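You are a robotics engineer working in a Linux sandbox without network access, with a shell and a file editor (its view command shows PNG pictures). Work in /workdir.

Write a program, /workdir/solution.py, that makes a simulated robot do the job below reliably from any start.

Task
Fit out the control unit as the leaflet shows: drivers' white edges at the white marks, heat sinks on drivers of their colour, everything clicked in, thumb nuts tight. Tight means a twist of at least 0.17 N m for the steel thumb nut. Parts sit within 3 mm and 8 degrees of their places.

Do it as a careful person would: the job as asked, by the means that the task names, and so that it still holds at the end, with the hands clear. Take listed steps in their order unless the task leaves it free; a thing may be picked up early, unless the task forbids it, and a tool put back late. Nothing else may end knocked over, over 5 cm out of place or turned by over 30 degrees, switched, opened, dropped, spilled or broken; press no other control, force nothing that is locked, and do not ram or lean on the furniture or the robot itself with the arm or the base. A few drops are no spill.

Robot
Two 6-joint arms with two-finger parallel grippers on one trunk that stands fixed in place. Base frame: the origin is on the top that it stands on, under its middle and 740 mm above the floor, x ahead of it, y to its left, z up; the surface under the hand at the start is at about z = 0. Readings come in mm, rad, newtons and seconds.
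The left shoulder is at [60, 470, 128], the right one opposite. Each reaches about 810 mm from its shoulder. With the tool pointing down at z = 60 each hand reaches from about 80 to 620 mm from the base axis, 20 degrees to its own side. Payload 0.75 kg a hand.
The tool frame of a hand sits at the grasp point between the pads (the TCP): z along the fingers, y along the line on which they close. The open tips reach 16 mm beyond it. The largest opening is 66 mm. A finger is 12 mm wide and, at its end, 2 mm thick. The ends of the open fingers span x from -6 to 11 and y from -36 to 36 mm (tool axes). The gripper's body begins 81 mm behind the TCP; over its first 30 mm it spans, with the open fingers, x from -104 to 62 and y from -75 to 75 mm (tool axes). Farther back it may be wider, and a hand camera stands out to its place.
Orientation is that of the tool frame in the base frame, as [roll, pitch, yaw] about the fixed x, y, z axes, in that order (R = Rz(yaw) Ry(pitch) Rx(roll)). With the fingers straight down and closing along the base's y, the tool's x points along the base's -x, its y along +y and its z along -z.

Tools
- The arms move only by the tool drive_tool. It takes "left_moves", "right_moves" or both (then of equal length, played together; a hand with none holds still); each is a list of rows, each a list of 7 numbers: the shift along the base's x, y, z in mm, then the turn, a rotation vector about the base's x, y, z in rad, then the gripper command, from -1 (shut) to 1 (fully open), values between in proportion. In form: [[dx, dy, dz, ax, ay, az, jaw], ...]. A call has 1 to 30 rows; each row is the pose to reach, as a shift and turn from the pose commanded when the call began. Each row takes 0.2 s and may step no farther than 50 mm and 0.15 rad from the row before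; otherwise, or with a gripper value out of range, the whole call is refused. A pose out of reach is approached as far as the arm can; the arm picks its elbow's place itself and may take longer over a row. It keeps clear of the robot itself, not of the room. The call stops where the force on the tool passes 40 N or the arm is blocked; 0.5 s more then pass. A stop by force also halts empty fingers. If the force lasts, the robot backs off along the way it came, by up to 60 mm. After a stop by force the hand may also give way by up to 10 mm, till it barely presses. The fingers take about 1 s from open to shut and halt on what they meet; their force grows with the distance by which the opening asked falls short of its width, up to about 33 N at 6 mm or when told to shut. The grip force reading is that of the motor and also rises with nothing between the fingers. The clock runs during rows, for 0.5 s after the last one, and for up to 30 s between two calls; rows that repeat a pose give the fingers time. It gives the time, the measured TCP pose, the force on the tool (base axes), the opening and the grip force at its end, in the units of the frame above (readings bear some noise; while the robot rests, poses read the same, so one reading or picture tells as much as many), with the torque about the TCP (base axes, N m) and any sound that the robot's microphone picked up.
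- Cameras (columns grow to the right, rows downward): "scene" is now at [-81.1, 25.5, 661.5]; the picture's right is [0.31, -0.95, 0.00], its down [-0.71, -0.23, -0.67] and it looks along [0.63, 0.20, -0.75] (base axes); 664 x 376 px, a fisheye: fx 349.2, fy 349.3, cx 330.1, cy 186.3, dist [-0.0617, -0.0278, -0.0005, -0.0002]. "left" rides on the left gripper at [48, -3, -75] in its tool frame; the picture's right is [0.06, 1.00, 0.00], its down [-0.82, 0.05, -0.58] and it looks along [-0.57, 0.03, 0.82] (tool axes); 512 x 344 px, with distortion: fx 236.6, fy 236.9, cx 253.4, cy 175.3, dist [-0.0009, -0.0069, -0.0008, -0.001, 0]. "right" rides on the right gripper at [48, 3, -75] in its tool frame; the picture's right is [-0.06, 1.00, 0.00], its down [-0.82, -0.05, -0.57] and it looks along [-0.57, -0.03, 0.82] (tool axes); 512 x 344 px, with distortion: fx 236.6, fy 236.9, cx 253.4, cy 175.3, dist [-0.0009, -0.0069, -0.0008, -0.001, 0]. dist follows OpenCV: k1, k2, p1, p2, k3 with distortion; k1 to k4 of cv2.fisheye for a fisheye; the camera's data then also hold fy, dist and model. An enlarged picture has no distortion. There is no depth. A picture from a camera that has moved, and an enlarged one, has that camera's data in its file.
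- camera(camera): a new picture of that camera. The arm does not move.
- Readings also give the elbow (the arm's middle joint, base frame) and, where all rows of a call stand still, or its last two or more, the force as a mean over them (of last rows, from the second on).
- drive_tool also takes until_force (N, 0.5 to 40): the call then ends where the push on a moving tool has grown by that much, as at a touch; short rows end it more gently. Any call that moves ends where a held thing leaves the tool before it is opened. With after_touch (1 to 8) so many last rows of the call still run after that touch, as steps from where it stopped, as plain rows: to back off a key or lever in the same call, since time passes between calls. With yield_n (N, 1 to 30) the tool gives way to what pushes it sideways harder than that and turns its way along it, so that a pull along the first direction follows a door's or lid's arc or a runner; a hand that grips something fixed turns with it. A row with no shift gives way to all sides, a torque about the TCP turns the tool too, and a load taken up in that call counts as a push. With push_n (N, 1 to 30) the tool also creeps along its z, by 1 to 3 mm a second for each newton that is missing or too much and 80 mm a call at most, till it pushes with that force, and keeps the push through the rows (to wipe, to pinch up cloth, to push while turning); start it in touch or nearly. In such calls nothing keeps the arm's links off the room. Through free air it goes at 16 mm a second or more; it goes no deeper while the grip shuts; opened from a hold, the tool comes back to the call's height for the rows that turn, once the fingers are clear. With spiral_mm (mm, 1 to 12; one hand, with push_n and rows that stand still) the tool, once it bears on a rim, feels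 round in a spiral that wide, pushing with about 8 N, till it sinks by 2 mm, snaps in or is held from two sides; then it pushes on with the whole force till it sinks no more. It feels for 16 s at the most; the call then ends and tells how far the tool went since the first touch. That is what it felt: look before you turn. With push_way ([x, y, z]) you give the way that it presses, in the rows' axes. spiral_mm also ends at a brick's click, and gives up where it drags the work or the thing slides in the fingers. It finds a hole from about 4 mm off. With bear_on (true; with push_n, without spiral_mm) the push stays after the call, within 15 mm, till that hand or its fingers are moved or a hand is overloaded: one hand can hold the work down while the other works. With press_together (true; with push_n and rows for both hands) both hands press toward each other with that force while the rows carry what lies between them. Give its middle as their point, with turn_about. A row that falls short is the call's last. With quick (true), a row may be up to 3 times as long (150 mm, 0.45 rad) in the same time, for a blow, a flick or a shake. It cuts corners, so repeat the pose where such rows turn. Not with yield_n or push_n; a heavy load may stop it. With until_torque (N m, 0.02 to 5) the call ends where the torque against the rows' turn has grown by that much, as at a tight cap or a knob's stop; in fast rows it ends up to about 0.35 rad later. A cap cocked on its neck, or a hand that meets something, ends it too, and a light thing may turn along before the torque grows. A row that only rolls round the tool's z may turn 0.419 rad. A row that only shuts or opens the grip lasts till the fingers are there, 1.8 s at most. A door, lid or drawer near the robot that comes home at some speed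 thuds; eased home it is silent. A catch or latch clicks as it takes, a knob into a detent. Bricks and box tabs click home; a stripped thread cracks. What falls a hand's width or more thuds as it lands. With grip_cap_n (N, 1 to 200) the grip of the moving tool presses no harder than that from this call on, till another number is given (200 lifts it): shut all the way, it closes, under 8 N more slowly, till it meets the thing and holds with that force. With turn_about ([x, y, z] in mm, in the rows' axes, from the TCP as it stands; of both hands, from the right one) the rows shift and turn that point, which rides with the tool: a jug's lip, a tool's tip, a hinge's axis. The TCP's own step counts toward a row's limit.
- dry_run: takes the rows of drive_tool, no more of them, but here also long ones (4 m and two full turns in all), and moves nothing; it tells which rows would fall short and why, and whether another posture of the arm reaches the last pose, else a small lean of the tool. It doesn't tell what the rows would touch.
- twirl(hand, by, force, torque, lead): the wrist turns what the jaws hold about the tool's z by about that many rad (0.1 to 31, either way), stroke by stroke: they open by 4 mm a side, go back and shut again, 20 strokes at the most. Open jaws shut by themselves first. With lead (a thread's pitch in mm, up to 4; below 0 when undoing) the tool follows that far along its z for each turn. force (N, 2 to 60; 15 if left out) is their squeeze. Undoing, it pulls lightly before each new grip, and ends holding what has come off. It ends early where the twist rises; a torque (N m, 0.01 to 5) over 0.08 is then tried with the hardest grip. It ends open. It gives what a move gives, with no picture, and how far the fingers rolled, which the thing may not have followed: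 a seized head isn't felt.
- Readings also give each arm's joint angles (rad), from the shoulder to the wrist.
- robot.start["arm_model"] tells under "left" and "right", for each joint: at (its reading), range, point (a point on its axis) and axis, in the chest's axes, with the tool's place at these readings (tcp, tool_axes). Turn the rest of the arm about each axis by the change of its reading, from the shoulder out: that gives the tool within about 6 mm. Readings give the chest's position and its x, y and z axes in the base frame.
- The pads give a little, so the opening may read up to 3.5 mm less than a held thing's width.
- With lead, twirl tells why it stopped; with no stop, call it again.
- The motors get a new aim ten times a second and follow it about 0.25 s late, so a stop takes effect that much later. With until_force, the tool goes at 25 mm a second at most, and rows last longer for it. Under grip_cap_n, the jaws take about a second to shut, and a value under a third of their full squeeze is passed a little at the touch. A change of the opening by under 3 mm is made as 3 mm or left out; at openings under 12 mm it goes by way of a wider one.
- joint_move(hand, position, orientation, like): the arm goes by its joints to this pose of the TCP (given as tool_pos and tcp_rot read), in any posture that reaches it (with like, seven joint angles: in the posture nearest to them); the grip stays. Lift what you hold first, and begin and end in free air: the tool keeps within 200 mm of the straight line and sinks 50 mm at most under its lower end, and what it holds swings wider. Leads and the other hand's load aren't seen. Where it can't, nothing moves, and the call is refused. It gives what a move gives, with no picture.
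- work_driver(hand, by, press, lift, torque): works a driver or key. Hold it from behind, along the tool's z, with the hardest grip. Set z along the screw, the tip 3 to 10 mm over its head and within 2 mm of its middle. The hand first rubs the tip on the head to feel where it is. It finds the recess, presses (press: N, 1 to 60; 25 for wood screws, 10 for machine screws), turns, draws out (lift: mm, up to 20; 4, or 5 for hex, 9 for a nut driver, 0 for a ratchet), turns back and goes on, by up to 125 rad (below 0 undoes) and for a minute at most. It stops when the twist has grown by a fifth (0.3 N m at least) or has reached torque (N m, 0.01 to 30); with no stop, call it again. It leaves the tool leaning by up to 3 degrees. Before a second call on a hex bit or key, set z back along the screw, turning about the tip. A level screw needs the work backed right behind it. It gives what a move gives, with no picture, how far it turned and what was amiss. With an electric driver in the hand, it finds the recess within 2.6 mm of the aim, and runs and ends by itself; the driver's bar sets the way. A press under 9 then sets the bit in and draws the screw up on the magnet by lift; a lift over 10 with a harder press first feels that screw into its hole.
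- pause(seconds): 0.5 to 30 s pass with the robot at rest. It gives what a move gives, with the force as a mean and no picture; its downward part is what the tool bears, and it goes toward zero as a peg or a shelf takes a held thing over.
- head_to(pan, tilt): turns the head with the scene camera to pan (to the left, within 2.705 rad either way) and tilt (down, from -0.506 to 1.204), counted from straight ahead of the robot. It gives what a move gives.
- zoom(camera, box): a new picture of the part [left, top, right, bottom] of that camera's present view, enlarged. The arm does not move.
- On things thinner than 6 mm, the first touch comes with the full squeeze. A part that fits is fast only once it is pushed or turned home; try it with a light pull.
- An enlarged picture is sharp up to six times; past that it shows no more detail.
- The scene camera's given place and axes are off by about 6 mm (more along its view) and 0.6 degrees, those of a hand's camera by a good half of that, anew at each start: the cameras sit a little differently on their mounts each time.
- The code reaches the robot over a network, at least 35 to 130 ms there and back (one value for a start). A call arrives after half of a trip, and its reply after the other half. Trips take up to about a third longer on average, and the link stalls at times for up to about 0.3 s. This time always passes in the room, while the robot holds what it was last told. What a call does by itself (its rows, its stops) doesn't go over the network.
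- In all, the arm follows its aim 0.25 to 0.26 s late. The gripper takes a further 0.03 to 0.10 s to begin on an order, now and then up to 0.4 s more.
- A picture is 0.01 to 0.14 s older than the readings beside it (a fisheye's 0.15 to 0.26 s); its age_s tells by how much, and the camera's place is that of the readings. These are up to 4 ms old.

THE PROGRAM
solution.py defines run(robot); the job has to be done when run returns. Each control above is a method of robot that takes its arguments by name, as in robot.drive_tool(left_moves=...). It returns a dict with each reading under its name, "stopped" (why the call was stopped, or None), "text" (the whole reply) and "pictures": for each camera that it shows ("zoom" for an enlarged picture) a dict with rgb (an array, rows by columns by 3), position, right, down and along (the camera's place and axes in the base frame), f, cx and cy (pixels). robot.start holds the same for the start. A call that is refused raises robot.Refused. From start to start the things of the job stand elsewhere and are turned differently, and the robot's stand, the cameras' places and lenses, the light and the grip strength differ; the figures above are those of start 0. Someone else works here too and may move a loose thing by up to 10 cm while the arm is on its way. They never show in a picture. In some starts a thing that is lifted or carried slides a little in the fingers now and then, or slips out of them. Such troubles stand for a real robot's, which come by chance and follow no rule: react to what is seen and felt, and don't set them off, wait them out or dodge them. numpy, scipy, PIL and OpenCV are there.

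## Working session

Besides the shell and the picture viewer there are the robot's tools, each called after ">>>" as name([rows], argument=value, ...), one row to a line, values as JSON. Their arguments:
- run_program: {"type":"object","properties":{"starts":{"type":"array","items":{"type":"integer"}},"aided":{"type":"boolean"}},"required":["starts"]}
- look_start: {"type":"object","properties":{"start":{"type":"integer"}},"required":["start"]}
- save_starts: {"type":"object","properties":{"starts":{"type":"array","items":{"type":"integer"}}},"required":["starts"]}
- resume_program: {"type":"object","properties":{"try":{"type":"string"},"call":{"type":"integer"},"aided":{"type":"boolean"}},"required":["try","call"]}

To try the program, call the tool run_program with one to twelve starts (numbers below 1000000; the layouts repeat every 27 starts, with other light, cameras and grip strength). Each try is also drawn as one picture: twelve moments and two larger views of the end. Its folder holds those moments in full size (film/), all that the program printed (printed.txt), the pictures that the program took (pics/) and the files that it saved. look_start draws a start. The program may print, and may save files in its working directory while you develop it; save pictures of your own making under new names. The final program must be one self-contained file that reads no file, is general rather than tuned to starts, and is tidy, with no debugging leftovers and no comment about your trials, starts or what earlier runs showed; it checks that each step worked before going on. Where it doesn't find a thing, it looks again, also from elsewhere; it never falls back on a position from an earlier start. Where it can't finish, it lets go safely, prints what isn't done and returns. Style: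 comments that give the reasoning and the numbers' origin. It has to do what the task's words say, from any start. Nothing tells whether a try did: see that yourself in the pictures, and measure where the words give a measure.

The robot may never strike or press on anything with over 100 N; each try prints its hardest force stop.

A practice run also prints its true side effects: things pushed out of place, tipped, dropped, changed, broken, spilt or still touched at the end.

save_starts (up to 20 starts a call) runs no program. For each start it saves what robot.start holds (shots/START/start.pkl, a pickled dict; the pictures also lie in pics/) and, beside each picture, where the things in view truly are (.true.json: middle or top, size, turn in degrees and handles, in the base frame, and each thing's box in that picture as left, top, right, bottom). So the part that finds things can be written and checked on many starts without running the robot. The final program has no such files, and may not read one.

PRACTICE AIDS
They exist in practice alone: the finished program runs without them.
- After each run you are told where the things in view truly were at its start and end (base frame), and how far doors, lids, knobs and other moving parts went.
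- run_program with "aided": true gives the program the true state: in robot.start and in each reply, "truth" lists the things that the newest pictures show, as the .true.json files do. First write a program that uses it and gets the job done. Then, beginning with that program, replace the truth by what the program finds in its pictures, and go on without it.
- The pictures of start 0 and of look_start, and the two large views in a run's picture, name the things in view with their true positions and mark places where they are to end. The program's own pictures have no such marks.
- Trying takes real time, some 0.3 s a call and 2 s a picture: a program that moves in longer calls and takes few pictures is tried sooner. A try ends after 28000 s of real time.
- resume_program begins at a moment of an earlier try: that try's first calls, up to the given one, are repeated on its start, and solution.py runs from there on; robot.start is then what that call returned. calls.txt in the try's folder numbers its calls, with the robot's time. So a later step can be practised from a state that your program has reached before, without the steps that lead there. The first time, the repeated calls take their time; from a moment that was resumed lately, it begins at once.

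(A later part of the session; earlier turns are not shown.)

```bash
cd /workdir; sed -n 216,238p src/70_skills.py | grep -n corners; cat dev/harness.py | head -80; cp solution.py /tmp/final_072.py
```

```text
# ======== dev harness
import pickle, base64, time, traceback, zlib
np.set_printoptions(precision=2,suppress=True,linewidth=200)
LAST=[0]; LIMIT=[300]; CALLS=[0]; MOVES=[]; VIEWS=[]; ROOM=[None]
TROUBLES=[]
def log(*a):
    if isinstance(a[0],str) and a[0]=='TROUBLE': TROUBLES.append(a)
    print(f'[{CALLS[0]}]',*[np.round(x,2) if isinstance(x,(float,np.floating)) else x for x in a],flush=True)
class Counting:
    def __init__(s,r): s._r=r; s.start=r.start; s.Refused=r.Refused
    def __getattr__(s,n):
        f=getattr(s._r,n)
        def g(**k):
            CALLS[0]+=1; r=f(**k)
            if r.get('stopped'): log('STOPPED',n,r['stopped'][:130])
            t=r.get('text','') if n!='dry_run' else ''
            if CALLS[0]-LAST[0]>LIMIT[0]: raise SystemError('dev limit')
            if r.get('heard'): log('HEARD',r['heard'])
            if 'short' in t: log('TEXT',[l[-110:] for l in t.split('\n') if 'short' in l])
            if r.get('truth'): TRUTH.update({t['name']:t for t in r['truth']})
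            return r
        return g
TRUTH={}
_follow=Arm.follow
def follow(self,aims,**o):
    r=_follow(self,aims,**o); MOVES.append((CALLS[0],self.side,self.aim.copy(),self.q.copy(),self.lead.copy(),self.reading('force'),self.offsets)); return r
Arm.follow=follow
_look=Arm.look
def look(self,*a,**k):
    v=_look(self,*a,**k); v.call=CALLS[0]
    VIEWS.append(dict(call=CALLS[0],side=self.side,T=v.T,tool=self.T,opening=self.opening,tint=self.tint,held=self.held and ROOM[0].parts.index(self.held),grip=self.grip,unit=ROOM[0].unit,f=v.f,c=v.centre)); return v
Arm.look=look
SH={'fuse':FUSE_RACK,'driver':DRIVER_RACK}
def state(room):
    d={k:v for k,v in room.__dict__.items() if k not in('link','arms','parts','racks','fixed')}
    d['racks']={k:room.racks[v] for k,v in SH.items() if v in room.racks}
    d['parts']=[{k:v for k,v in p.__dict__.items() if k!='shape'} for p in room.parts]
    d['arms']=[dict({k:v for k,v in a.__dict__.items() if k not in('link','lens','held','grasp')},held=a.held and room.parts.index(a.held),
                    grasp=getattr(a,'grasp',None) and tuple(a.grasp),lens={k:v for k,v in a.lens.items() if k!='rgb'}) for a in room.arms]
    d['call']=CALLS[0]; return d
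def checkpoint(room,name=''):
    for t in TRUTH.values():
        if name and name.split()[0] in t['name']+' white black orange'*(t['name'] in('relay','square fan','fan bridge')) and name.split()[-1] in t['name']: log('TRUE',t['name'],carry(inv(room.unit),t['centre']),'yaw',round(wrap(t['yaw']*DEG-yaw_of(room.unit))/DEG),'tilt',t['tilt'])
    LAST[0]=CALLS[0]; pickle.dump(state(room),open(f'state_{CALLS[0]}.pkl','wb')); log('CHECKPOINT',name)
def truly(room,side,word):
    r=room.link.robot.camera(camera=side)
    for t in r.get('truth',[]):
        if (word in t['name'] and t['centre'][2]>30) or t['name']=='control unit': log('TRUE',t['name'],t['centre'],t['yaw'],'tilt',t['tilt'],t.get('foot_top_z'))
def restore(cls,robot,d):
    room=cls.__new__(cls); room.link=Link(robot); room.parts=parts_in_order(); LAST[0]=CALLS[0]=d['call']
    room.fixed=[(ARM_BASE, shift(*place[:2])) for place in SHOULDER.values()] + [(HEAD_POST, EYE)]
    room.__dict__.update({k:v for k,v in d.items() if k not in('arms','parts','racks','call')}); room.racks={SH[k]:v for k,v in d['racks'].items()}
    for p,e in zip(room.parts,d['parts']): p.__dict__.update({k:v for k,v in e.items() if k not in("seat","rim")}); p.seated=p.seated or p.fitted; p.T=None if p.seated else p.T
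    room.arms=[]
    for e in d['arms']:
        a=Arm.__new__(Arm); a.aligned=False; a.rests=0; a.bias=np.zeros(6); a.__dict__.update(e); a.link=room.link; a.lens=dict(e['lens'],rgb=np.zeros((344,512,3),'u1')); a.held=None if e['held'] is None else room.parts[e['held']]
        if e.get('grasp'): a.grasp=Grasp(*e['grasp'])
        room.arms.append(a)
    return room
def harness(robot,cls,body):
    robot=Counting(robot); t0=time.time()
    try:
        if STATE: room=ROOM[0]=restore(cls,robot,pickle.loads(base64.b64decode(STATE)))
        else:
            room=ROOM[0]=cls(robot); room.set_up(); room.link.do('pause',seconds=.5); checkpoint(room,'set up')
        body(room)
    except Exception: print("EXC",[l.strip() for l in traceback.format_exc().split("\n") if l.startswith("  File") or (l and l[0]!=" ")][-7:])
    pickle.dump(dict(moves=MOVES,views=VIEWS),open('dev.pkl','wb')); log('END real',time.time()-t0,'cpu',time.process_time(),'sim',room.link.last['t'])
```

>>> run_program(starts=[20,21,22,23,24,25,26,108,119,127,143,150])

```text
start 20: the program ran to its end; ended at 1886 s after 1278 calls; force stops 0; side effects: none; picture: runs/072_start20/film.png
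truly, at the start (base frame, mm): control unit middle [284.0, -7.0, 47.0], turned -82.0 degrees; fan bridge middle [391.0, 364.0, 7.0], turned 86.0 degrees; red motor driver middle [106.0, 206.0, 12.0], turned -78.0 degrees; green motor driver middle [86.0, 300.0, 12.0], turned -78.0 degrees; blue motor driver middle [150.0, 176.0, 7.0], turned -21.0 degrees; purple motor driver middle [96.0, 253.0, 12.0], turned -78.0 degrees; red heat sink middle [171.0, 281.0, 7.0], turned -92.0 degrees; purple heat sink middle [412.0, 99.0, 7.0], turned -159.0 degrees; red blade fuse middle [295.0, -240.0, 3.0], turned -165.0 degrees; blue blade fuse middle [101.0, -210.0, 3.0], turned 34.0 degrees; yellow blade fuse middle [133.0, 32.0, 3.0], turned 25.0 degrees; relay middle [397.0, -119.0, 7.0], turned -67.0 degrees; green terminal block middle [141.0, -352.0, 6.0], turned -78.0 degrees; orange terminal block middle [511.0, -270.0, 6.0], turned -62.0 degrees; steel thumb nut middle [402.0, -185.0, 7.0], turned -180.0 degrees; steel thumb nut middle [355.0, -213.0, 7.0], turned 150.0 degrees
truly, at the end (base frame, mm): control unit middle [284.0, -7.0, 47.0], turned -82.0 degrees; fan bridge middle [306.0, -5.0, 82.0], turned 98.0 degrees; purple heat sink middle [315.0, -57.0, 65.0], turned 99.0 degrees; yellow blade fuse middle [251.0, 12.0, 55.0], turned 98.0 degrees; relay middle [256.0, -15.0, 61.0], turned 98.0 degrees; green terminal block middle [260.0, -47.0, 57.0], turned 98.0 degrees; orange terminal block middle [264.0, -76.0, 57.0], turned 99.0 degrees; steel thumb nut middle [320.0, -98.0, 91.0], turned -133.0 degrees; steel thumb nut middle [292.0, 90.0, 91.0], turned -130.0 degrees; square fan middle [306.0, -5.0, 93.0], turned 98.0 degrees; fuse rack middle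 [219.0, -270.0, 7.0], turned -90.0 degrees; driver rack middle [101.0, 228.0, 6.0], turned -78.0 degrees; kit carton middle [654.0, -560.0, 35.0], turned -96.0 degrees
The steel nut is tight: the wrist reads 0.27 N m.
The steel nut is tight: the wrist reads 0.29 N m.
Amiss: the fingers do not get round the black fan.
The control unit is fitted out.

start 21: the program ran to its end; ended at 9948 s after 5003 calls; force stops 1, the hardest at 40 N; side effects: kit carton7 was pushed out of place; picture: runs/072_start21/film.png
truly, at the start (base frame, mm): control unit middle [388.0, 96.0, 47.0], turned 175.0 degrees; fan bridge middle [494.0, 449.0, 7.0], turned -168.0 degrees; red motor driver middle [166.0, 339.0, 7.0], turned -26.0 degrees; green motor driver middle [191.0, 467.0, 7.0], turned -25.0 degrees; blue motor driver middle [271.0, 265.0, 8.0], turned 57.0 degrees; purple motor driver middle [280.0, 358.0, 11.0], turned 158.0 degrees; red heat sink middle [213.0, 387.0, 7.0], turned 19.0 degrees; green heat sink middle [324.0, 248.0, 7.0], turned -6.0 degrees; blue heat sink middle [468.0, 308.0, 7.0], turned -58.0 degrees; purple heat sink middle [402.0, 344.0, 7.0], turned 128.0 degrees; red blade fuse middle [387.0, -59.0, 3.0], turned 15.0 degrees; blue blade fuse middle [169.0, -151.0, 3.0], turned 0.0 degrees; yellow blade fuse middle [172.0, -357.0, 3.0], turned 11.0 degrees; relay middle [378.0, -115.0, 7.0], turned -29.0 degrees; green terminal block middle [209.0, -42.0, 6.0], turned 166.0 degrees; orange terminal block middle [459.0, -182.0, 6.0], turned 143.0 degrees
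truly, at the end (base frame, mm): control unit middle [389.0, 97.0, 47.0], turned 175.0 degrees; fan bridge middle [387.0, 76.0, 83.0], turned 175.0 degrees; blue motor driver middle [369.0, 77.0, 52.0], turned 175.0 degrees; purple motor driver middle [333.0, 80.0, 52.0], turned 175.0 degrees; red heat sink middle [441.0, 69.0, 65.0], turned -5.0 degrees; green heat sink middle [405.0, 72.0, 65.0], turned -4.0 degrees; blue heat sink middle [369.0, 75.0, 65.0], turned -5.0 degrees; purple heat sink middle [333.0, 78.0, 65.0], turned 175.0 degrees; red blade fuse middle [461.0, 122.0, 56.0], turned -5.0 degrees; relay middle [387.0, 127.0, 61.0], turned -4.0 degrees; green terminal block middle [355.0, 130.0, 57.0], turned -4.0 degrees; orange terminal block middle [326.0, 133.0, 57.0], turned -5.0 degrees; steel thumb nut middle [481.0, 67.0, 91.0], turned -68.0 degrees; steel thumb nut middle [292.0, 84.0, 92.0], turned -37.0 degrees; square fan middle [446.0, -50.0, 8.0], turned -85.0 degrees; driver rack middle [269.0, 365.0, 6.0], turned -90.0 degrees
Amiss: the green driver has slipped out of the left hand.
Amiss: the green sink is not where it was.
Amiss: the steel nut has slipped out of the left hand.
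The steel nut is tight: the wrist reads 0.29 N m.
Amiss: the steel nut is not held as it seems.
Amiss: the steel nut is not held as it seems.
Amiss: the steel nut is not held as it seems.
Amiss: the steel nut is not on its stud.
Amiss: no hand can take the steel nut where it lies.
Amiss: no hand can take the steel nut where it lies.
Amiss: no hand can take the steel nut where it lies.
Amiss: no hand can take the steel nut where it lies.
Amiss: no hand can take the steel nut where it lies.
Amiss: the steel nut is nowhere to be seen.
Amiss: the steel nut is nowhere to be seen.
Amiss: the steel nut is not where it was.
Amiss: the steel nut is not where it was.
Amiss: the steel nut is nowhere to be seen.
Amiss: stopped in row 19 (right hand): the force on the tool passed its limit at 40 N (the readings are from after the stop); the commanded pose is now the measured one.
Amiss: the steel nut is nowhere to be seen.
Amiss: the steel nut is nowhere to be seen.
Amiss: the steel nut is nowhere to be seen.
Giving up: the steel nut is nowhere to be seen
Not fitted: steel nut, black fan

start 22: the program ran to its end; ended at 1820 s after 1024 calls; force stops 1, the hardest at 40 N; side effects: none; picture: runs/072_start22/film.png
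truly, at the start (base frame, mm): control unit middle [348.0, 41.0, 47.0], turned -93.0 degrees; fan bridge middle [533.0, 313.0, 7.0], turned -83.0 degrees; red motor driver middle [206.0, 133.0, 7.0], turned 26.0 degrees; green motor driver middle [97.0, 242.0, 7.0], turned -102.0 degrees; blue motor driver middle [190.0, 85.0, 7.0], turned 165.0 degrees; purple motor driver middle [179.0, 247.0, 7.0], turned 40.0 degrees; red heat sink middle [380.0, 190.0, 7.0], turned -123.0 degrees; green heat sink middle [329.0, 200.0, 7.0], turned -73.0 degrees; blue heat sink middle [416.0, 373.0, 7.0], turned 45.0 degrees; purple heat sink middle [436.0, 187.0, 7.0], turned -103.0 degrees; red blade fuse middle [152.0, -208.0, 3.0], turned 66.0 degrees; blue blade fuse middle [161.0, -319.0, 3.0], turned 74.0 degrees; yellow blade fuse middle [148.0, -5.0, 3.0], turned 71.0 degrees; relay middle [471.0, -10.0, 7.0], turned 108.0 degrees; green terminal block middle [174.0, -365.0, 6.0], turned 3.0 degrees; orange terminal block middle [246.0, -41.0, 6.0], turned -164.0 degrees
truly, at the end (base frame, mm): control unit middle [346.0, 40.0, 47.0], turned -92.0 degrees; fan bridge middle [369.0, 39.0, 82.0], turned -92.0 degrees; green motor driver middle [369.0, 57.0, 52.0], turned -92.0 degrees; red heat sink middle [372.0, 93.0, 65.0], turned -92.0 degrees; green heat sink middle [371.0, 57.0, 65.0], turned 88.0 degrees; blue heat sink middle [369.0, 21.0, 65.0], turned -92.0 degrees; purple heat sink middle [368.0, -15.0, 65.0], turned 87.0 degrees; red blade fuse middle [319.0, 111.0, 56.0], turned -93.0 degrees; blue blade fuse middle [318.0, 88.0, 55.0], turned 88.0 degrees; yellow blade fuse middle [318.0, 65.0, 55.0], turned -92.0 degrees; relay middle [316.0,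 37.0, 60.0], turned 87.0 degrees; green terminal block middle [315.0, 5.0, 57.0], turned 88.0 degrees; orange terminal block middle [314.0, -24.0, 57.0], turned 87.0 degrees; steel thumb nut middle [365.0, -56.0, 91.0], turned 143.0 degrees; steel thumb nut middle [372.0, 134.0, 91.0], turned 127.0 degrees; square fan middle [369.0, 39.0, 93.0], turned 88.0 degrees
The steel nut is tight: the wrist reads 0.24 N m.
The steel nut is tight: the wrist reads 0.33 N m.
The control unit is fitted out.

start 23: the program ran to its end; ended at 2265 s after 1461 calls; force stops 0; side effects: none; picture: runs/072_start23/film.png
truly, at the start (base frame, mm): control unit middle [281.0, 124.0, 47.0], turned -102.0 degrees; fan bridge middle [455.0, 375.0, 7.0], turned -92.0 degrees; red motor driver middle [144.0, 277.0, 12.0], turned -96.0 degrees; green motor driver middle [154.0, 372.0, 12.0], turned -96.0 degrees; blue motor driver middle [127.0, 206.0, 9.0], turned -58.0 degrees; purple motor driver middle [149.0, 324.0, 12.0], turned -96.0 degrees; red heat sink middle [304.0, 302.0, 7.0], turned -61.0 degrees; green heat sink middle [490.0, 173.0, 7.0], turned 156.0 degrees; blue heat sink middle [277.0, 378.0, 7.0], turned -81.0 degrees; purple heat sink middle [443.0, 188.0, 7.0], turned -8.0 degrees; red blade fuse middle [466.0, -140.0, 3.0], turned -20.0 degrees; blue blade fuse middle [442.0, -14.0, 3.0], turned -135.0 degrees; yellow blade fuse middle [462.0, -288.0, 3.0], turned 118.0 degrees; relay middle [387.0, -66.0, 7.0], turned -18.0 degrees; green terminal block middle [157.0, -2.0, 6.0], turned -90.0 degrees; orange terminal block middle [333.0, -114.0, 6.0], turned -95.0 degrees
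truly, at the end (base frame, mm): control unit middle [283.0, 125.0, 47.0], turned -102.0 degrees; fan bridge middle [305.0, 121.0, 82.0], turned -103.0 degrees; red motor driver middle [316.0, 173.0, 52.0], turned -103.0 degrees; green motor driver middle [308.0, 138.0, 52.0], turned -103.0 degrees; purple motor driver middle [293.0, 68.0, 52.0], turned -103.0 degrees; red heat sink middle [318.0, 173.0, 65.0], turned 80.0 degrees; green heat sink middle [310.0, 138.0, 65.0], turned -103.0 degrees; blue heat sink middle [302.0, 103.0, 65.0], turned -102.0 degrees; purple heat sink middle [294.0, 68.0, 65.0], turned -102.0 degrees; blue blade fuse middle [264.0, 178.0, 56.0], turned -103.0 degrees; relay middle [253.0, 128.0, 61.0], turned 79.0 degrees; green terminal block middle [246.0, 97.0, 57.0], turned 79.0 degrees; orange terminal block middle [240.0, 68.0, 57.0], turned 78.0 degrees; steel thumb nut middle [284.0, 28.0, 91.0], turned -148.0 degrees; steel thumb nut middle [325.0, 213.0, 91.0], turned -103.0 degrees; square fan middle [305.0, 121.0, 93.0], turned -102.0 degrees
The steel nut is tight: the wrist reads 0.24 N m.
Amiss: the steel nut has slipped out of the right hand.
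Amiss: the steel nut has slipped out of the left hand.
The steel nut is tight: the wrist reads 0.24 N m.
The control unit is fitted out.

start 24: the program ran to its end; ended at 1943 s after 1151 calls; force stops 0; side effects: none; picture: runs/072_start24/film.png
truly, at the start (base frame, mm): control unit middle [269.0, 50.0, 47.0], turned -90.0 degrees; fan bridge middle [287.0, 483.0, 7.0], turned -179.0 degrees; red motor driver middle [283.0, 298.0, 9.0], turned 40.0 degrees; green motor driver middle [242.0, 398.0, 10.0], turned 116.0 degrees; blue motor driver middle [152.0, 189.0, 7.0], turned -9.0 degrees; purple motor driver middle [168.0, 361.0, 7.0], turned -121.0 degrees; red heat sink middle [392.0, 296.0, 7.0], turned -178.0 degrees; green heat sink middle [385.0, 152.0, 7.0], turned 93.0 degrees; red blade fuse middle [289.0, -147.0, 6.0], turned 52.0 degrees; blue blade fuse middle [149.0, 25.0, 3.0], turned -141.0 degrees; yellow blade fuse middle [444.0, -132.0, 3.0], turned -43.0 degrees; relay middle [119.0, 81.0, 7.0], turned -136.0 degrees; green terminal block middle [395.0, 41.0, 6.0], turned 22.0 degrees; orange terminal block middle [354.0, -97.0, 6.0], turned -138.0 degrees; steel thumb nut middle [416.0, -213.0, 7.0], turned -87.0 degrees; steel thumb nut middle [409.0, -275.0, 7.0], turned 70.0 degrees
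truly, at the end (base frame, mm): control unit middle [270.0, 52.0, 47.0], turned -92.0 degrees; fan bridge middle [292.0, 52.0, 82.0], turned 88.0 degrees; red motor driver middle [294.0, 106.0, 52.0], turned -92.0 degrees; green motor driver middle [293.0, 70.0, 52.0], turned -92.0 degrees; red heat sink middle [295.0, 106.0, 65.0], turned 89.0 degrees; green heat sink middle [294.0, 70.0, 65.0], turned 87.0 degrees; yellow blade fuse middle [240.0, 77.0, 56.0], turned -92.0 degrees; relay middle [240.0, 49.0, 61.0], turned -92.0 degrees; green terminal block middle [239.0, 17.0, 57.0], turned 89.0 degrees; orange terminal block middle [238.0, -12.0, 57.0], turned 88.0 degrees; steel thumb nut middle [295.0, 147.0, 91.0], turned -147.0 degrees; steel thumb nut middle [289.0, -43.0, 91.0], turned -177.0 degrees; square fan middle [292.0, 52.0, 93.0], turned 178.0 degrees; driver rack middle [218.0, 315.0, 6.0], turned -90.0 degrees; fuse rack middle [261.0, -259.0, 7.0], turned -95.0 degrees; kit carton middle [654.0, -510.0, 35.0], turned -96.0 degrees
The steel nut is tight: the wrist reads 0.35 N m.
The steel nut is tight: the wrist reads 0.28 N m.
The control unit is fitted out.

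start 25: the program ran to its end; ended at 1862 s after 1262 calls; force stops 0; side effects: none; picture: runs/072_start25/film.png
truly, at the start (base frame, mm): control unit middle [266.0, 34.0, 47.0], turned -97.0 degrees; fan bridge middle [385.0, 312.0, 7.0], turned -96.0 degrees; red motor driver middle [134.0, 168.0, 7.0], turned -99.0 degrees; green motor driver middle [166.0, 307.0, 7.0], turned 157.0 degrees; blue motor driver middle [140.0, 209.0, 7.0], turned -134.0 degrees; purple motor driver middle [219.0, 339.0, 12.0], turned -90.0 degrees; red heat sink middle [297.0, 311.0, 7.0], turned 68.0 degrees; green heat sink middle [289.0, 180.0, 7.0], turned 105.0 degrees; blue heat sink middle [355.0, 465.0, 7.0], turned -96.0 degrees; purple heat sink middle [321.0, 233.0, 7.0], turned -65.0 degrees; red blade fuse middle [341.0, -244.0, 3.0], turned -116.0 degrees; blue blade fuse middle [347.0, -154.0, 3.0], turned 129.0 degrees; yellow blade fuse middle [442.0, -262.0, 3.0], turned 171.0 degrees; relay middle [430.0, -12.0, 7.0], turned -30.0 degrees; green terminal block middle [161.0, -160.0, 6.0], turned 48.0 degrees; orange terminal block middle [112.0, -355.0, 6.0], turned -116.0 degrees
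truly, at the end (base frame, mm): control unit middle [264.0, 36.0, 47.0], turned -96.0 degrees; fan bridge middle [286.0, 33.0, 82.0], turned -96.0 degrees; red heat sink middle [293.0, 88.0, 65.0], turned 84.0 degrees; green heat sink middle [289.0, 52.0, 65.0], turned 84.0 degrees; blue heat sink middle [285.0, 16.0, 65.0], turned 84.0 degrees; purple heat sink middle [282.0, -20.0, 65.0], turned -96.0 degrees; blue blade fuse middle [239.0, 86.0, 55.0], turned -96.0 degrees; yellow blade fuse middle [237.0, 64.0, 56.0], turned 84.0 degrees; relay middle [235.0, 36.0, 61.0], turned 84.0 degrees; green terminal block middle [230.0, 4.0, 57.0], turned -97.0 degrees; orange terminal block middle [227.0, -25.0, 57.0], turned -96.0 degrees; steel thumb nut middle [296.0, 129.0, 91.0], turned 62.0 degrees; steel thumb nut middle [276.0, -60.0, 91.0], turned 27.0 degrees; square fan middle [286.0, 33.0, 93.0], turned -6.0 degrees; driver rack middle [219.0, 315.0, 6.0], turned -90.0 degrees; fuse rack middle [128.0, -182.0, 7.0], turned -92.0 degrees
The steel nut is tight: the wrist reads 0.26 N m.
The steel nut is tight: the wrist reads 0.31 N m.
The control unit is fitted out.

start 26: the program ran to its end; ended at 1929 s after 1050 calls; force stops 0; side effects: none; picture: runs/072_start26/film.png
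truly, at the start (base frame, mm): control unit middle [356.0, 13.0, 47.0], turned -97.0 degrees; fan bridge middle [451.0, 320.0, 7.0], turned -91.0 degrees; red motor driver middle [248.0, 92.0, 7.0], turned -82.0 degrees; green motor driver middle [265.0, 365.0, 8.0], turned 145.0 degrees; blue motor driver middle [207.0, 208.0, 7.0], turned -107.0 degrees; purple motor driver middle [293.0, 278.0, 8.0], turned 149.0 degrees; red heat sink middle [343.0, 271.0, 7.0], turned -114.0 degrees; green heat sink middle [379.0, 156.0, 7.0], turned -23.0 degrees; blue heat sink middle [390.0, 213.0, 7.0], turned -14.0 degrees; purple heat sink middle [467.0, 128.0, 7.0], turned -66.0 degrees; red blade fuse middle [214.0, 1.0, 3.0], turned -55.0 degrees; blue blade fuse middle [345.0, -256.0, 3.0], turned -77.0 degrees; yellow blade fuse middle [119.0, -81.0, 3.0], turned -11.0 degrees; relay middle [484.0, -79.0, 7.0], turned 31.0 degrees; green terminal block middle [107.0, -147.0, 6.0], turned 65.0 degrees; orange terminal block middle [444.0, -177.0, 6.0], turned 6.0 degrees
truly, at the end (base frame, mm): control unit middle [358.0, 9.0, 47.0], turned -98.0 degrees; fan bridge middle [380.0, 5.0, 82.0], turned 83.0 degrees; green motor driver middle [382.0, 24.0, 52.0], turned -98.0 degrees; purple motor driver middle [373.0, -47.0, 52.0], turned -97.0 degrees; red heat sink middle [389.0, 60.0, 65.0], turned -98.0 degrees; green heat sink middle [384.0, 24.0, 65.0], turned 83.0 degrees; blue heat sink middle [379.0, -12.0, 65.0], turned 82.0 degrees; purple heat sink middle [374.0, -47.0, 65.0], turned 84.0 degrees; red blade fuse middle [337.0, 83.0, 56.0], turned 83.0 degrees; blue blade fuse middle [335.0, 60.0, 56.0], turned 82.0 degrees; yellow blade fuse middle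 [331.0, 37.0, 55.0], turned 83.0 degrees; relay middle [328.0, 9.0, 61.0], turned 83.0 degrees; green terminal block middle [324.0, -23.0, 57.0], turned -97.0 degrees; orange terminal block middle [320.0, -51.0, 57.0], turned 83.0 degrees; steel thumb nut middle [392.0, 100.0, 91.0], turned -33.0 degrees; steel thumb nut middle [367.0, -88.0, 91.0], turned 69.0 degrees
The steel nut is tight: the wrist reads 0.35 N m.
The steel nut is tight: the wrist reads 0.33 N m.
The control unit is fitted out.

start 108: the program ran to its end; ended at 16675 s after 8312 calls; force stops 0; side effects: none; picture: runs/072_start108/film.png
truly, at the start (base frame, mm): control unit middle [387.0, 133.0, 47.0], turned -180.0 degrees; fan bridge middle [524.0, 370.0, 7.0], turned 135.0 degrees; red motor driver middle [123.0, 327.0, 7.0], turned -14.0 degrees; green motor driver middle [332.0, 444.0, 7.0], turned -4.0 degrees; blue motor driver middle [253.0, 218.0, 7.0], turned -4.0 degrees; purple motor driver middle [197.0, 268.0, 12.0], turned -91.0 degrees; red heat sink middle [286.0, 350.0, 7.0], turned -97.0 degrees; green heat sink middle [329.0, 250.0, 7.0], turned -21.0 degrees; blue heat sink middle [406.0, 548.0, 7.0], turned 127.0 degrees; purple heat sink middle [400.0, 316.0, 7.0], turned 18.0 degrees; red blade fuse middle [366.0, 3.0, 3.0], turned 27.0 degrees; blue blade fuse middle [228.0, 109.0, 3.0], turned -115.0 degrees; yellow blade fuse middle [193.0, -185.0, 3.0], turned 131.0 degrees; relay middle [432.0, -81.0, 7.0], turned 127.0 degrees; green terminal block middle [301.0, 10.0, 6.0], turned -36.0 degrees; orange terminal block middle [204.0, 37.0, 6.0], turned -145.0 degrees
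truly, at the end (base frame, mm): control unit middle [399.0, 143.0, 47.0], turned 175.0 degrees; fan bridge middle [397.0, 121.0, 83.0], turned -5.0 degrees; red motor driver middle [451.0, 117.0, 52.0], turned 174.0 degrees; green motor driver middle [415.0, 120.0, 52.0], turned 175.0 degrees; blue motor driver middle [380.0, 123.0, 52.0], turned 175.0 degrees; purple motor driver middle [344.0, 126.0, 52.0], turned 175.0 degrees; red heat sink middle [451.0, 115.0, 65.0], turned -5.0 degrees; green heat sink middle [415.0, 118.0, 65.0], turned -5.0 degrees; blue heat sink middle [379.0, 121.0, 65.0], turned 175.0 degrees; purple heat sink middle [344.0, 124.0, 65.0], turned -5.0 degrees; red blade fuse middle [472.0, 168.0, 56.0], turned -5.0 degrees; blue blade fuse middle [449.0, 169.0, 56.0], turned -4.0 degrees; relay middle [398.0, 173.0, 61.0], turned -4.0 degrees; green terminal block middle [366.0, 176.0, 57.0], turned -3.0 degrees; orange terminal block middle [337.0, 178.0, 57.0], turned -4.0 degrees; steel thumb nut middle [492.0, 113.0, 91.0], turned -67.0 degrees
Amiss: the green driver is not where it was.
Amiss: the fingers do not get round the red fuse.
Amiss: the fingers do not get round the red fuse.
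Amiss: the unit is not where it was.
Amiss: the steel nut is not on its stud.
Amiss: the steel nut is not where it was.
Amiss: the steel nut is not where it was.
The steel nut is tight: the wrist reads 0.27 N m.
Amiss: the steel nut is not where it was.
Amiss: the steel nut is not where it was.
Amiss: the steel nut is nowhere to be seen.
Amiss: the steel nut is not where it was.
Amiss: the steel nut is nowhere to be seen.
Amiss: the steel nut is nowhere to be seen.
Amiss: the steel nut is nowhere to be seen.
Amiss: the steel nut is not where it was.
Amiss: the steel nut is nowhere to be seen.
Amiss: the steel nut is not where it was.
Amiss: the steel nut is nowhere to be seen.
Amiss: the steel nut is nowhere to be seen.
Amiss: the steel nut is nowhere to be seen.
Amiss: the steel nut is nowhere to be seen.
Amiss: the steel nut is not where it was.
Amiss: the steel nut is nowhere to be seen.
Amiss: the steel nut is nowhere to be seen.
Amiss: the steel nut is nowhere to be seen.
Amiss: the steel nut is nowhere to be seen.
Amiss: the steel nut is nowhere to be seen.
Amiss: the steel nut is nowhere to be seen.
Amiss: the steel nut is nowhere to be seen.
Amiss: the steel nut is nowhere to be seen.
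Amiss: the steel nut is nowhere to be seen.
Giving up: the steel nut is nowhere to be seen
Not fitted: steel nut, black fan

start 119: the program ran to its end; ended at 2106 s after 1235 calls; force stops 2, the hardest at 40 N; side effects: none; picture: runs/072_start119/film.png
truly, at the start (base frame, mm): control unit middle [321.0, 12.0, 47.0], turned -3.0 degrees; fan bridge middle [389.0, 268.0, 7.0], turned 97.0 degrees; red motor driver middle [269.0, 238.0, 7.0], turned -149.0 degrees; green motor driver middle [188.0, 415.0, 7.0], turned -166.0 degrees; blue motor driver middle [402.0, 129.0, 7.0], turned 44.0 degrees; purple motor driver middle [142.0, 286.0, 12.0], turned -62.0 degrees; red heat sink middle [320.0, 324.0, 7.0], turned -74.0 degrees; green heat sink middle [460.0, 112.0, 7.0], turned 68.0 degrees; purple heat sink middle [494.0, 149.0, 7.0], turned -47.0 degrees; red blade fuse middle [400.0, -131.0, 3.0], turned 104.0 degrees; yellow blade fuse middle [353.0, -220.0, 3.0], turned -82.0 degrees; relay middle [339.0, -110.0, 7.0], turned 150.0 degrees; green terminal block middle [171.0, -228.0, 6.0], turned 39.0 degrees; orange terminal block middle [333.0, -166.0, 6.0], turned -125.0 degrees; steel thumb nut middle [534.0, -197.0, 7.0], turned 46.0 degrees; steel thumb nut middle [494.0, -297.0, 7.0], turned -81.0 degrees
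truly, at the end (base frame, mm): control unit middle [319.0, 16.0, 47.0], turned -2.0 degrees; fan bridge middle [320.0, 38.0, 82.0], turned 178.0 degrees; red motor driver middle [266.0, 39.0, 52.0], turned -2.0 degrees; green motor driver middle [302.0, 38.0, 52.0], turned 0.0 degrees; blue motor driver middle [338.0, 37.0, 52.0], turned -1.0 degrees; red heat sink middle [266.0, 41.0, 65.0], turned -2.0 degrees; green heat sink middle [302.0, 40.0, 65.0], turned -2.0 degrees; blue heat sink middle [338.0, 38.0, 65.0], turned 179.0 degrees; purple heat sink middle [374.0, 37.0, 65.0], turned -2.0 degrees; red blade fuse middle [249.0, -12.0, 55.0], turned 178.0 degrees; blue blade fuse middle [272.0, -13.0, 55.0], turned 177.0 degrees; yellow blade fuse middle [294.0, -14.0, 55.0], turned 178.0 degrees; relay middle [322.0, -15.0, 61.0], turned 178.0 degrees; green terminal block middle [354.0, -16.0, 57.0], turned 178.0 degrees; orange terminal block middle [383.0, -17.0, 57.0], turned 178.0 degrees; steel thumb nut middle [415.0, 34.0, 91.0], turned -101.0 degrees
The steel nut is tight: the wrist reads 0.33 N m.
The steel nut is tight: the wrist reads 0.35 N m.
The control unit is fitted out.

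start 127: the program ran to its end; ended at 2724 s after 1510 calls; force stops 1, the hardest at 40 N; side effects: none; picture: runs/072_start127/film.png
truly, at the start (base frame, mm): control unit middle [353.0, -72.0, 47.0], turned 30.0 degrees; fan bridge middle [514.0, 235.0, 7.0], turned 43.0 degrees; red motor driver middle [267.0, 111.0, 11.0], turned -172.0 degrees; green motor driver middle [107.0, 225.0, 7.0], turned -138.0 degrees; blue motor driver middle [173.0, -32.0, 7.0], turned -163.0 degrees; purple motor driver middle [113.0, 133.0, 7.0], turned -178.0 degrees; red heat sink middle [214.0, 161.0, 7.0], turned -115.0 degrees; green heat sink middle [404.0, 66.0, 7.0], turned -53.0 degrees; blue heat sink middle [257.0, 315.0, 7.0], turned -1.0 degrees; purple heat sink middle [336.0, 69.0, 7.0], turned -47.0 degrees; red blade fuse middle [160.0, -270.0, 3.0], turned -129.0 degrees; blue blade fuse middle [196.0, -433.0, 3.0], turned -85.0 degrees; yellow blade fuse middle [414.0, -486.0, 3.0], turned 20.0 degrees; relay middle [151.0, -188.0, 7.0], turned 94.0 degrees; green terminal block middle [347.0, -529.0, 6.0], turned -75.0 degrees; orange terminal block middle [346.0, -412.0, 6.0], turned 139.0 degrees
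truly, at the end (base frame, mm): control unit middle [349.0, -71.0, 47.0], turned 30.0 degrees; fan bridge middle [338.0, -51.0, 82.0], turned 30.0 degrees; red motor driver middle [291.0, -78.0, 52.0], turned 30.0 degrees; blue motor driver middle [353.0, -42.0, 52.0], turned 30.0 degrees; red heat sink middle [290.0, -77.0, 65.0], turned -151.0 degrees; green heat sink middle [321.0, -59.0, 65.0], turned 30.0 degrees; blue heat sink middle [353.0, -41.0, 65.0], turned 30.0 degrees; purple heat sink middle [384.0, -23.0, 65.0], turned 30.0 degrees; yellow blade fuse middle [343.0, -109.0, 56.0], turned 29.0 degrees; relay middle [368.0, -95.0, 61.0], turned -152.0 degrees; green terminal block middle [395.0, -79.0, 57.0], turned -151.0 degrees; orange terminal block middle [420.0, -64.0, 57.0], turned -150.0 degrees; steel thumb nut middle [420.0, -4.0, 91.0], turned -102.0 degrees; steel thumb nut middle [255.0, -99.0, 91.0], turned -114.0 degrees; square fan middle [338.0, -51.0, 93.0], turned 120.0 degrees; fuse rack middle [269.0, -370.0, 7.0], turned -90.0 degrees
Amiss: the green driver is not where it was.
The steel nut is tight: the wrist reads 0.24 N m.
Amiss: the steel nut is not held as it seems.
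Amiss: the steel nut is not held as it seems.
Amiss: the steel nut is not held as it seems.
The steel nut is tight: the wrist reads 0.23 N m.
The control unit is fitted out.

start 143: the program ran to its end; ended at 2054 s after 1339 calls; force stops 0; side effects: none; picture: runs/072_start143/film.png
truly, at the start (base frame, mm): control unit middle [269.0, 150.0, 47.0], turned -90.0 degrees; fan bridge middle [432.0, 444.0, 7.0], turned -60.0 degrees; red motor driver middle [27.0, 269.0, 7.0], turned 147.0 degrees; blue motor driver middle [241.0, 362.0, 10.0], turned -28.0 degrees; purple motor driver middle [194.0, 433.0, 9.0], turned 101.0 degrees; red heat sink middle [333.0, 461.0, 7.0], turned 90.0 degrees; green heat sink middle [316.0, 351.0, 7.0], turned -105.0 degrees; blue heat sink middle [310.0, 546.0, 7.0], turned 95.0 degrees; red blade fuse middle [164.0, 179.0, 3.0], turned -4.0 degrees; relay middle [58.0, -258.0, 7.0], turned 162.0 degrees; green terminal block middle [303.0, -175.0, 6.0], turned -180.0 degrees; orange terminal block middle [408.0, 126.0, 6.0], turned 132.0 degrees; steel thumb nut middle [330.0, -36.0, 7.0], turned 72.0 degrees; steel thumb nut middle [268.0, -278.0, 7.0], turned 172.0 degrees; square fan middle [417.0, 203.0, 8.0], turned -46.0 degrees; kit carton middle [654.0, -410.0, 35.0], turned -96.0 degrees
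truly, at the end (base frame, mm): control unit middle [266.0, 152.0, 47.0], turned -90.0 degrees; fan bridge middle [288.0, 153.0, 82.0], turned -90.0 degrees; green motor driver middle [288.0, 171.0, 52.0], turned -90.0 degrees; red heat sink middle [290.0, 207.0, 65.0], turned 91.0 degrees; green heat sink middle [290.0, 171.0, 65.0], turned 92.0 degrees; blue heat sink middle [290.0, 135.0, 65.0], turned -89.0 degrees; yellow blade fuse middle [236.0, 176.0, 55.0], turned 90.0 degrees; relay middle [235.0, 148.0, 61.0], turned 89.0 degrees; green terminal block middle [236.0, 116.0, 57.0], turned 90.0 degrees; orange terminal block middle [236.0, 87.0, 57.0], turned 90.0 degrees; steel thumb nut middle [288.0, 248.0, 91.0], turned 157.0 degrees; steel thumb nut middle [289.0, 58.0, 91.0], turned 73.0 degrees; square fan middle [288.0, 153.0, 93.0], turned -89.0 degrees; driver rack middle [219.0, 415.0, 6.0], turned -90.0 degrees; kit carton middle [654.0, -410.0, 35.0], turned -96.0 degrees; fuse rack middle [219.0, -120.0, 7.0], turned -90.0 degrees
Amiss: the green driver has slipped out of the left hand.
The steel nut is tight: the wrist reads 0.34 N m.
The steel nut is tight: the wrist reads 0.32 N m.
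The control unit is fitted out.

start 150: the program ran to its end; ended at 1497 s after 1008 calls; force stops 1, the hardest at 40 N; side effects: none; picture: runs/072_start150/film.png
truly, at the start (base frame, mm): control unit middle [326.0, 161.0, 47.0], turned -118.0 degrees; fan bridge middle [449.0, 435.0, 7.0], turned -14.0 degrees; red motor driver middle [89.0, 270.0, 7.0], turned 44.0 degrees; green motor driver middle [169.0, 552.0, 7.0], turned 39.0 degrees; blue motor driver middle [-6.0, 236.0, 7.0], turned 89.0 degrees; purple motor driver middle [243.0, 451.0, 9.0], turned 128.0 degrees; red heat sink middle [339.0, 313.0, 7.0], turned -118.0 degrees; green heat sink middle [283.0, 318.0, 7.0], turned 22.0 degrees; blue heat sink middle [313.0, 485.0, 7.0], turned -111.0 degrees; purple heat sink middle [284.0, 372.0, 7.0], turned 55.0 degrees; red blade fuse middle [330.0, -191.0, 3.0], turned -81.0 degrees; blue blade fuse middle [278.0, -59.0, 3.0], turned -8.0 degrees; yellow blade fuse middle [336.0, -55.0, 3.0], turned -165.0 degrees; relay middle [149.0, 170.0, 7.0], turned 133.0 degrees; green terminal block middle [226.0, -305.0, 6.0], turned -81.0 degrees; orange terminal block middle [407.0, -135.0, 6.0], turned -129.0 degrees
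truly, at the end (base frame, mm): control unit middle [323.0, 161.0, 47.0], turned -118.0 degrees; fan bridge middle [449.0, 435.0, 7.0], turned -14.0 degrees; purple motor driver middle [317.0, 103.0, 52.0], turned -118.0 degrees; red heat sink middle [369.0, 198.0, 65.0], turned 63.0 degrees; green heat sink middle [352.0, 166.0, 65.0], turned 63.0 degrees; blue heat sink middle [335.0, 134.0, 65.0], turned 62.0 degrees; purple heat sink middle [319.0, 102.0, 65.0], turned -117.0 degrees; red blade fuse middle [333.0, -189.0, 3.0], turned -80.0 degrees; relay middle [149.0, 170.0, 7.0], turned 133.0 degrees; green terminal block middle [226.0, -305.0, 6.0], turned -81.0 degrees; orange terminal block middle [407.0, -135.0, 6.0], turned -129.0 degrees; steel thumb nut middle [330.0, -116.0, 7.0], turned -10.0 degrees; steel thumb nut middle [430.0, -219.0, 7.0], turned 1.0 degrees; square fan middle [407.0, -25.0, 8.0], turned 105.0 degrees; driver rack middle [219.0, 415.0, 6.0], turned -90.0 degrees; kit carton middle [654.0, -410.0, 35.0], turned -96.0 degrees
Amiss: the green sink is not where it was.
Amiss: the fingers shut to 0.0 mm on the red fuse.
Amiss: the fingers shut to 0.0 mm on the red fuse.
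Amiss: the fingers shut to 0.0 mm on the red fuse.
Amiss: the fingers shut to 0.0 mm on the red fuse.
Amiss: the fingers shut to 0.0 mm on the red fuse.
Amiss: the fingers shut to 0.0 mm on the red fuse.
Amiss: the fingers shut to 0.0 mm on the red fuse.
Amiss: the fingers shut to 0.0 mm on the red fuse.
Amiss: the fingers shut to 0.0 mm on the red fuse.
Amiss: the fingers shut to 0.0 mm on the red fuse.
Amiss: the fingers shut to 0.0 mm on the red fuse.
Amiss: the fingers shut to 0.0 mm on the red fuse.
Amiss: the red fuse has slipped out of the right hand.
Amiss: the red fuse has slipped out of the right hand.
Amiss: the fingers shut to 0.0 mm on the red fuse.
Amiss: the fingers shut to 0.0 mm on the red fuse.
Amiss: the fingers shut to 0.0 mm on the red fuse.
Amiss: the fingers shut to 0.0 mm on the red fuse.
Amiss: the fingers shut to 0.0 mm on the red fuse.
Amiss: the fingers shut to 0.0 mm on the red fuse.
Amiss: the fingers shut to 0.0 mm on the red fuse.
Amiss: the fingers shut to 0.0 mm on the red fuse.
Amiss: the fingers shut to 0.0 mm on the red fuse.
Amiss: the fingers shut to 0.0 mm on the red fuse.
Giving up: the fingers shut to 0.0 mm on the red fuse
Not fitted: red fuse, blue fuse, yellow fuse, white relay, green block, orange block, orange bridge, steel nut, steel nut, black fan
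```

```bash
cd /workdir; for s in 21 108 150; do ls runs/072_start$s | head; ls runs/072_start$s/pics | wc -l; wc -l runs/072_start$s/calls.txt; done; head -5 runs/072_start21/calls.txt | cut -c1-300; df -h /workdir | tail -1
```

```text
calls.txt
film
film.png
pics
printed.txt
solution.py
1914
5003 runs/072_start21/calls.txt
calls.txt
film
film.png
pics
printed.txt
solution.py
3438
8312 runs/072_start108/calls.txt
calls.txt
film
film.png
pics
printed.txt
solution.py
308
1008 runs/072_start150/calls.txt
1 3.0 s drive_tool
2 4.0 s drive_tool
3 4.0 s zoom
4 5.7 s drive_tool
5 5.8 s zoom
/dev/vda        252G  6.6G   75G   9% /
```

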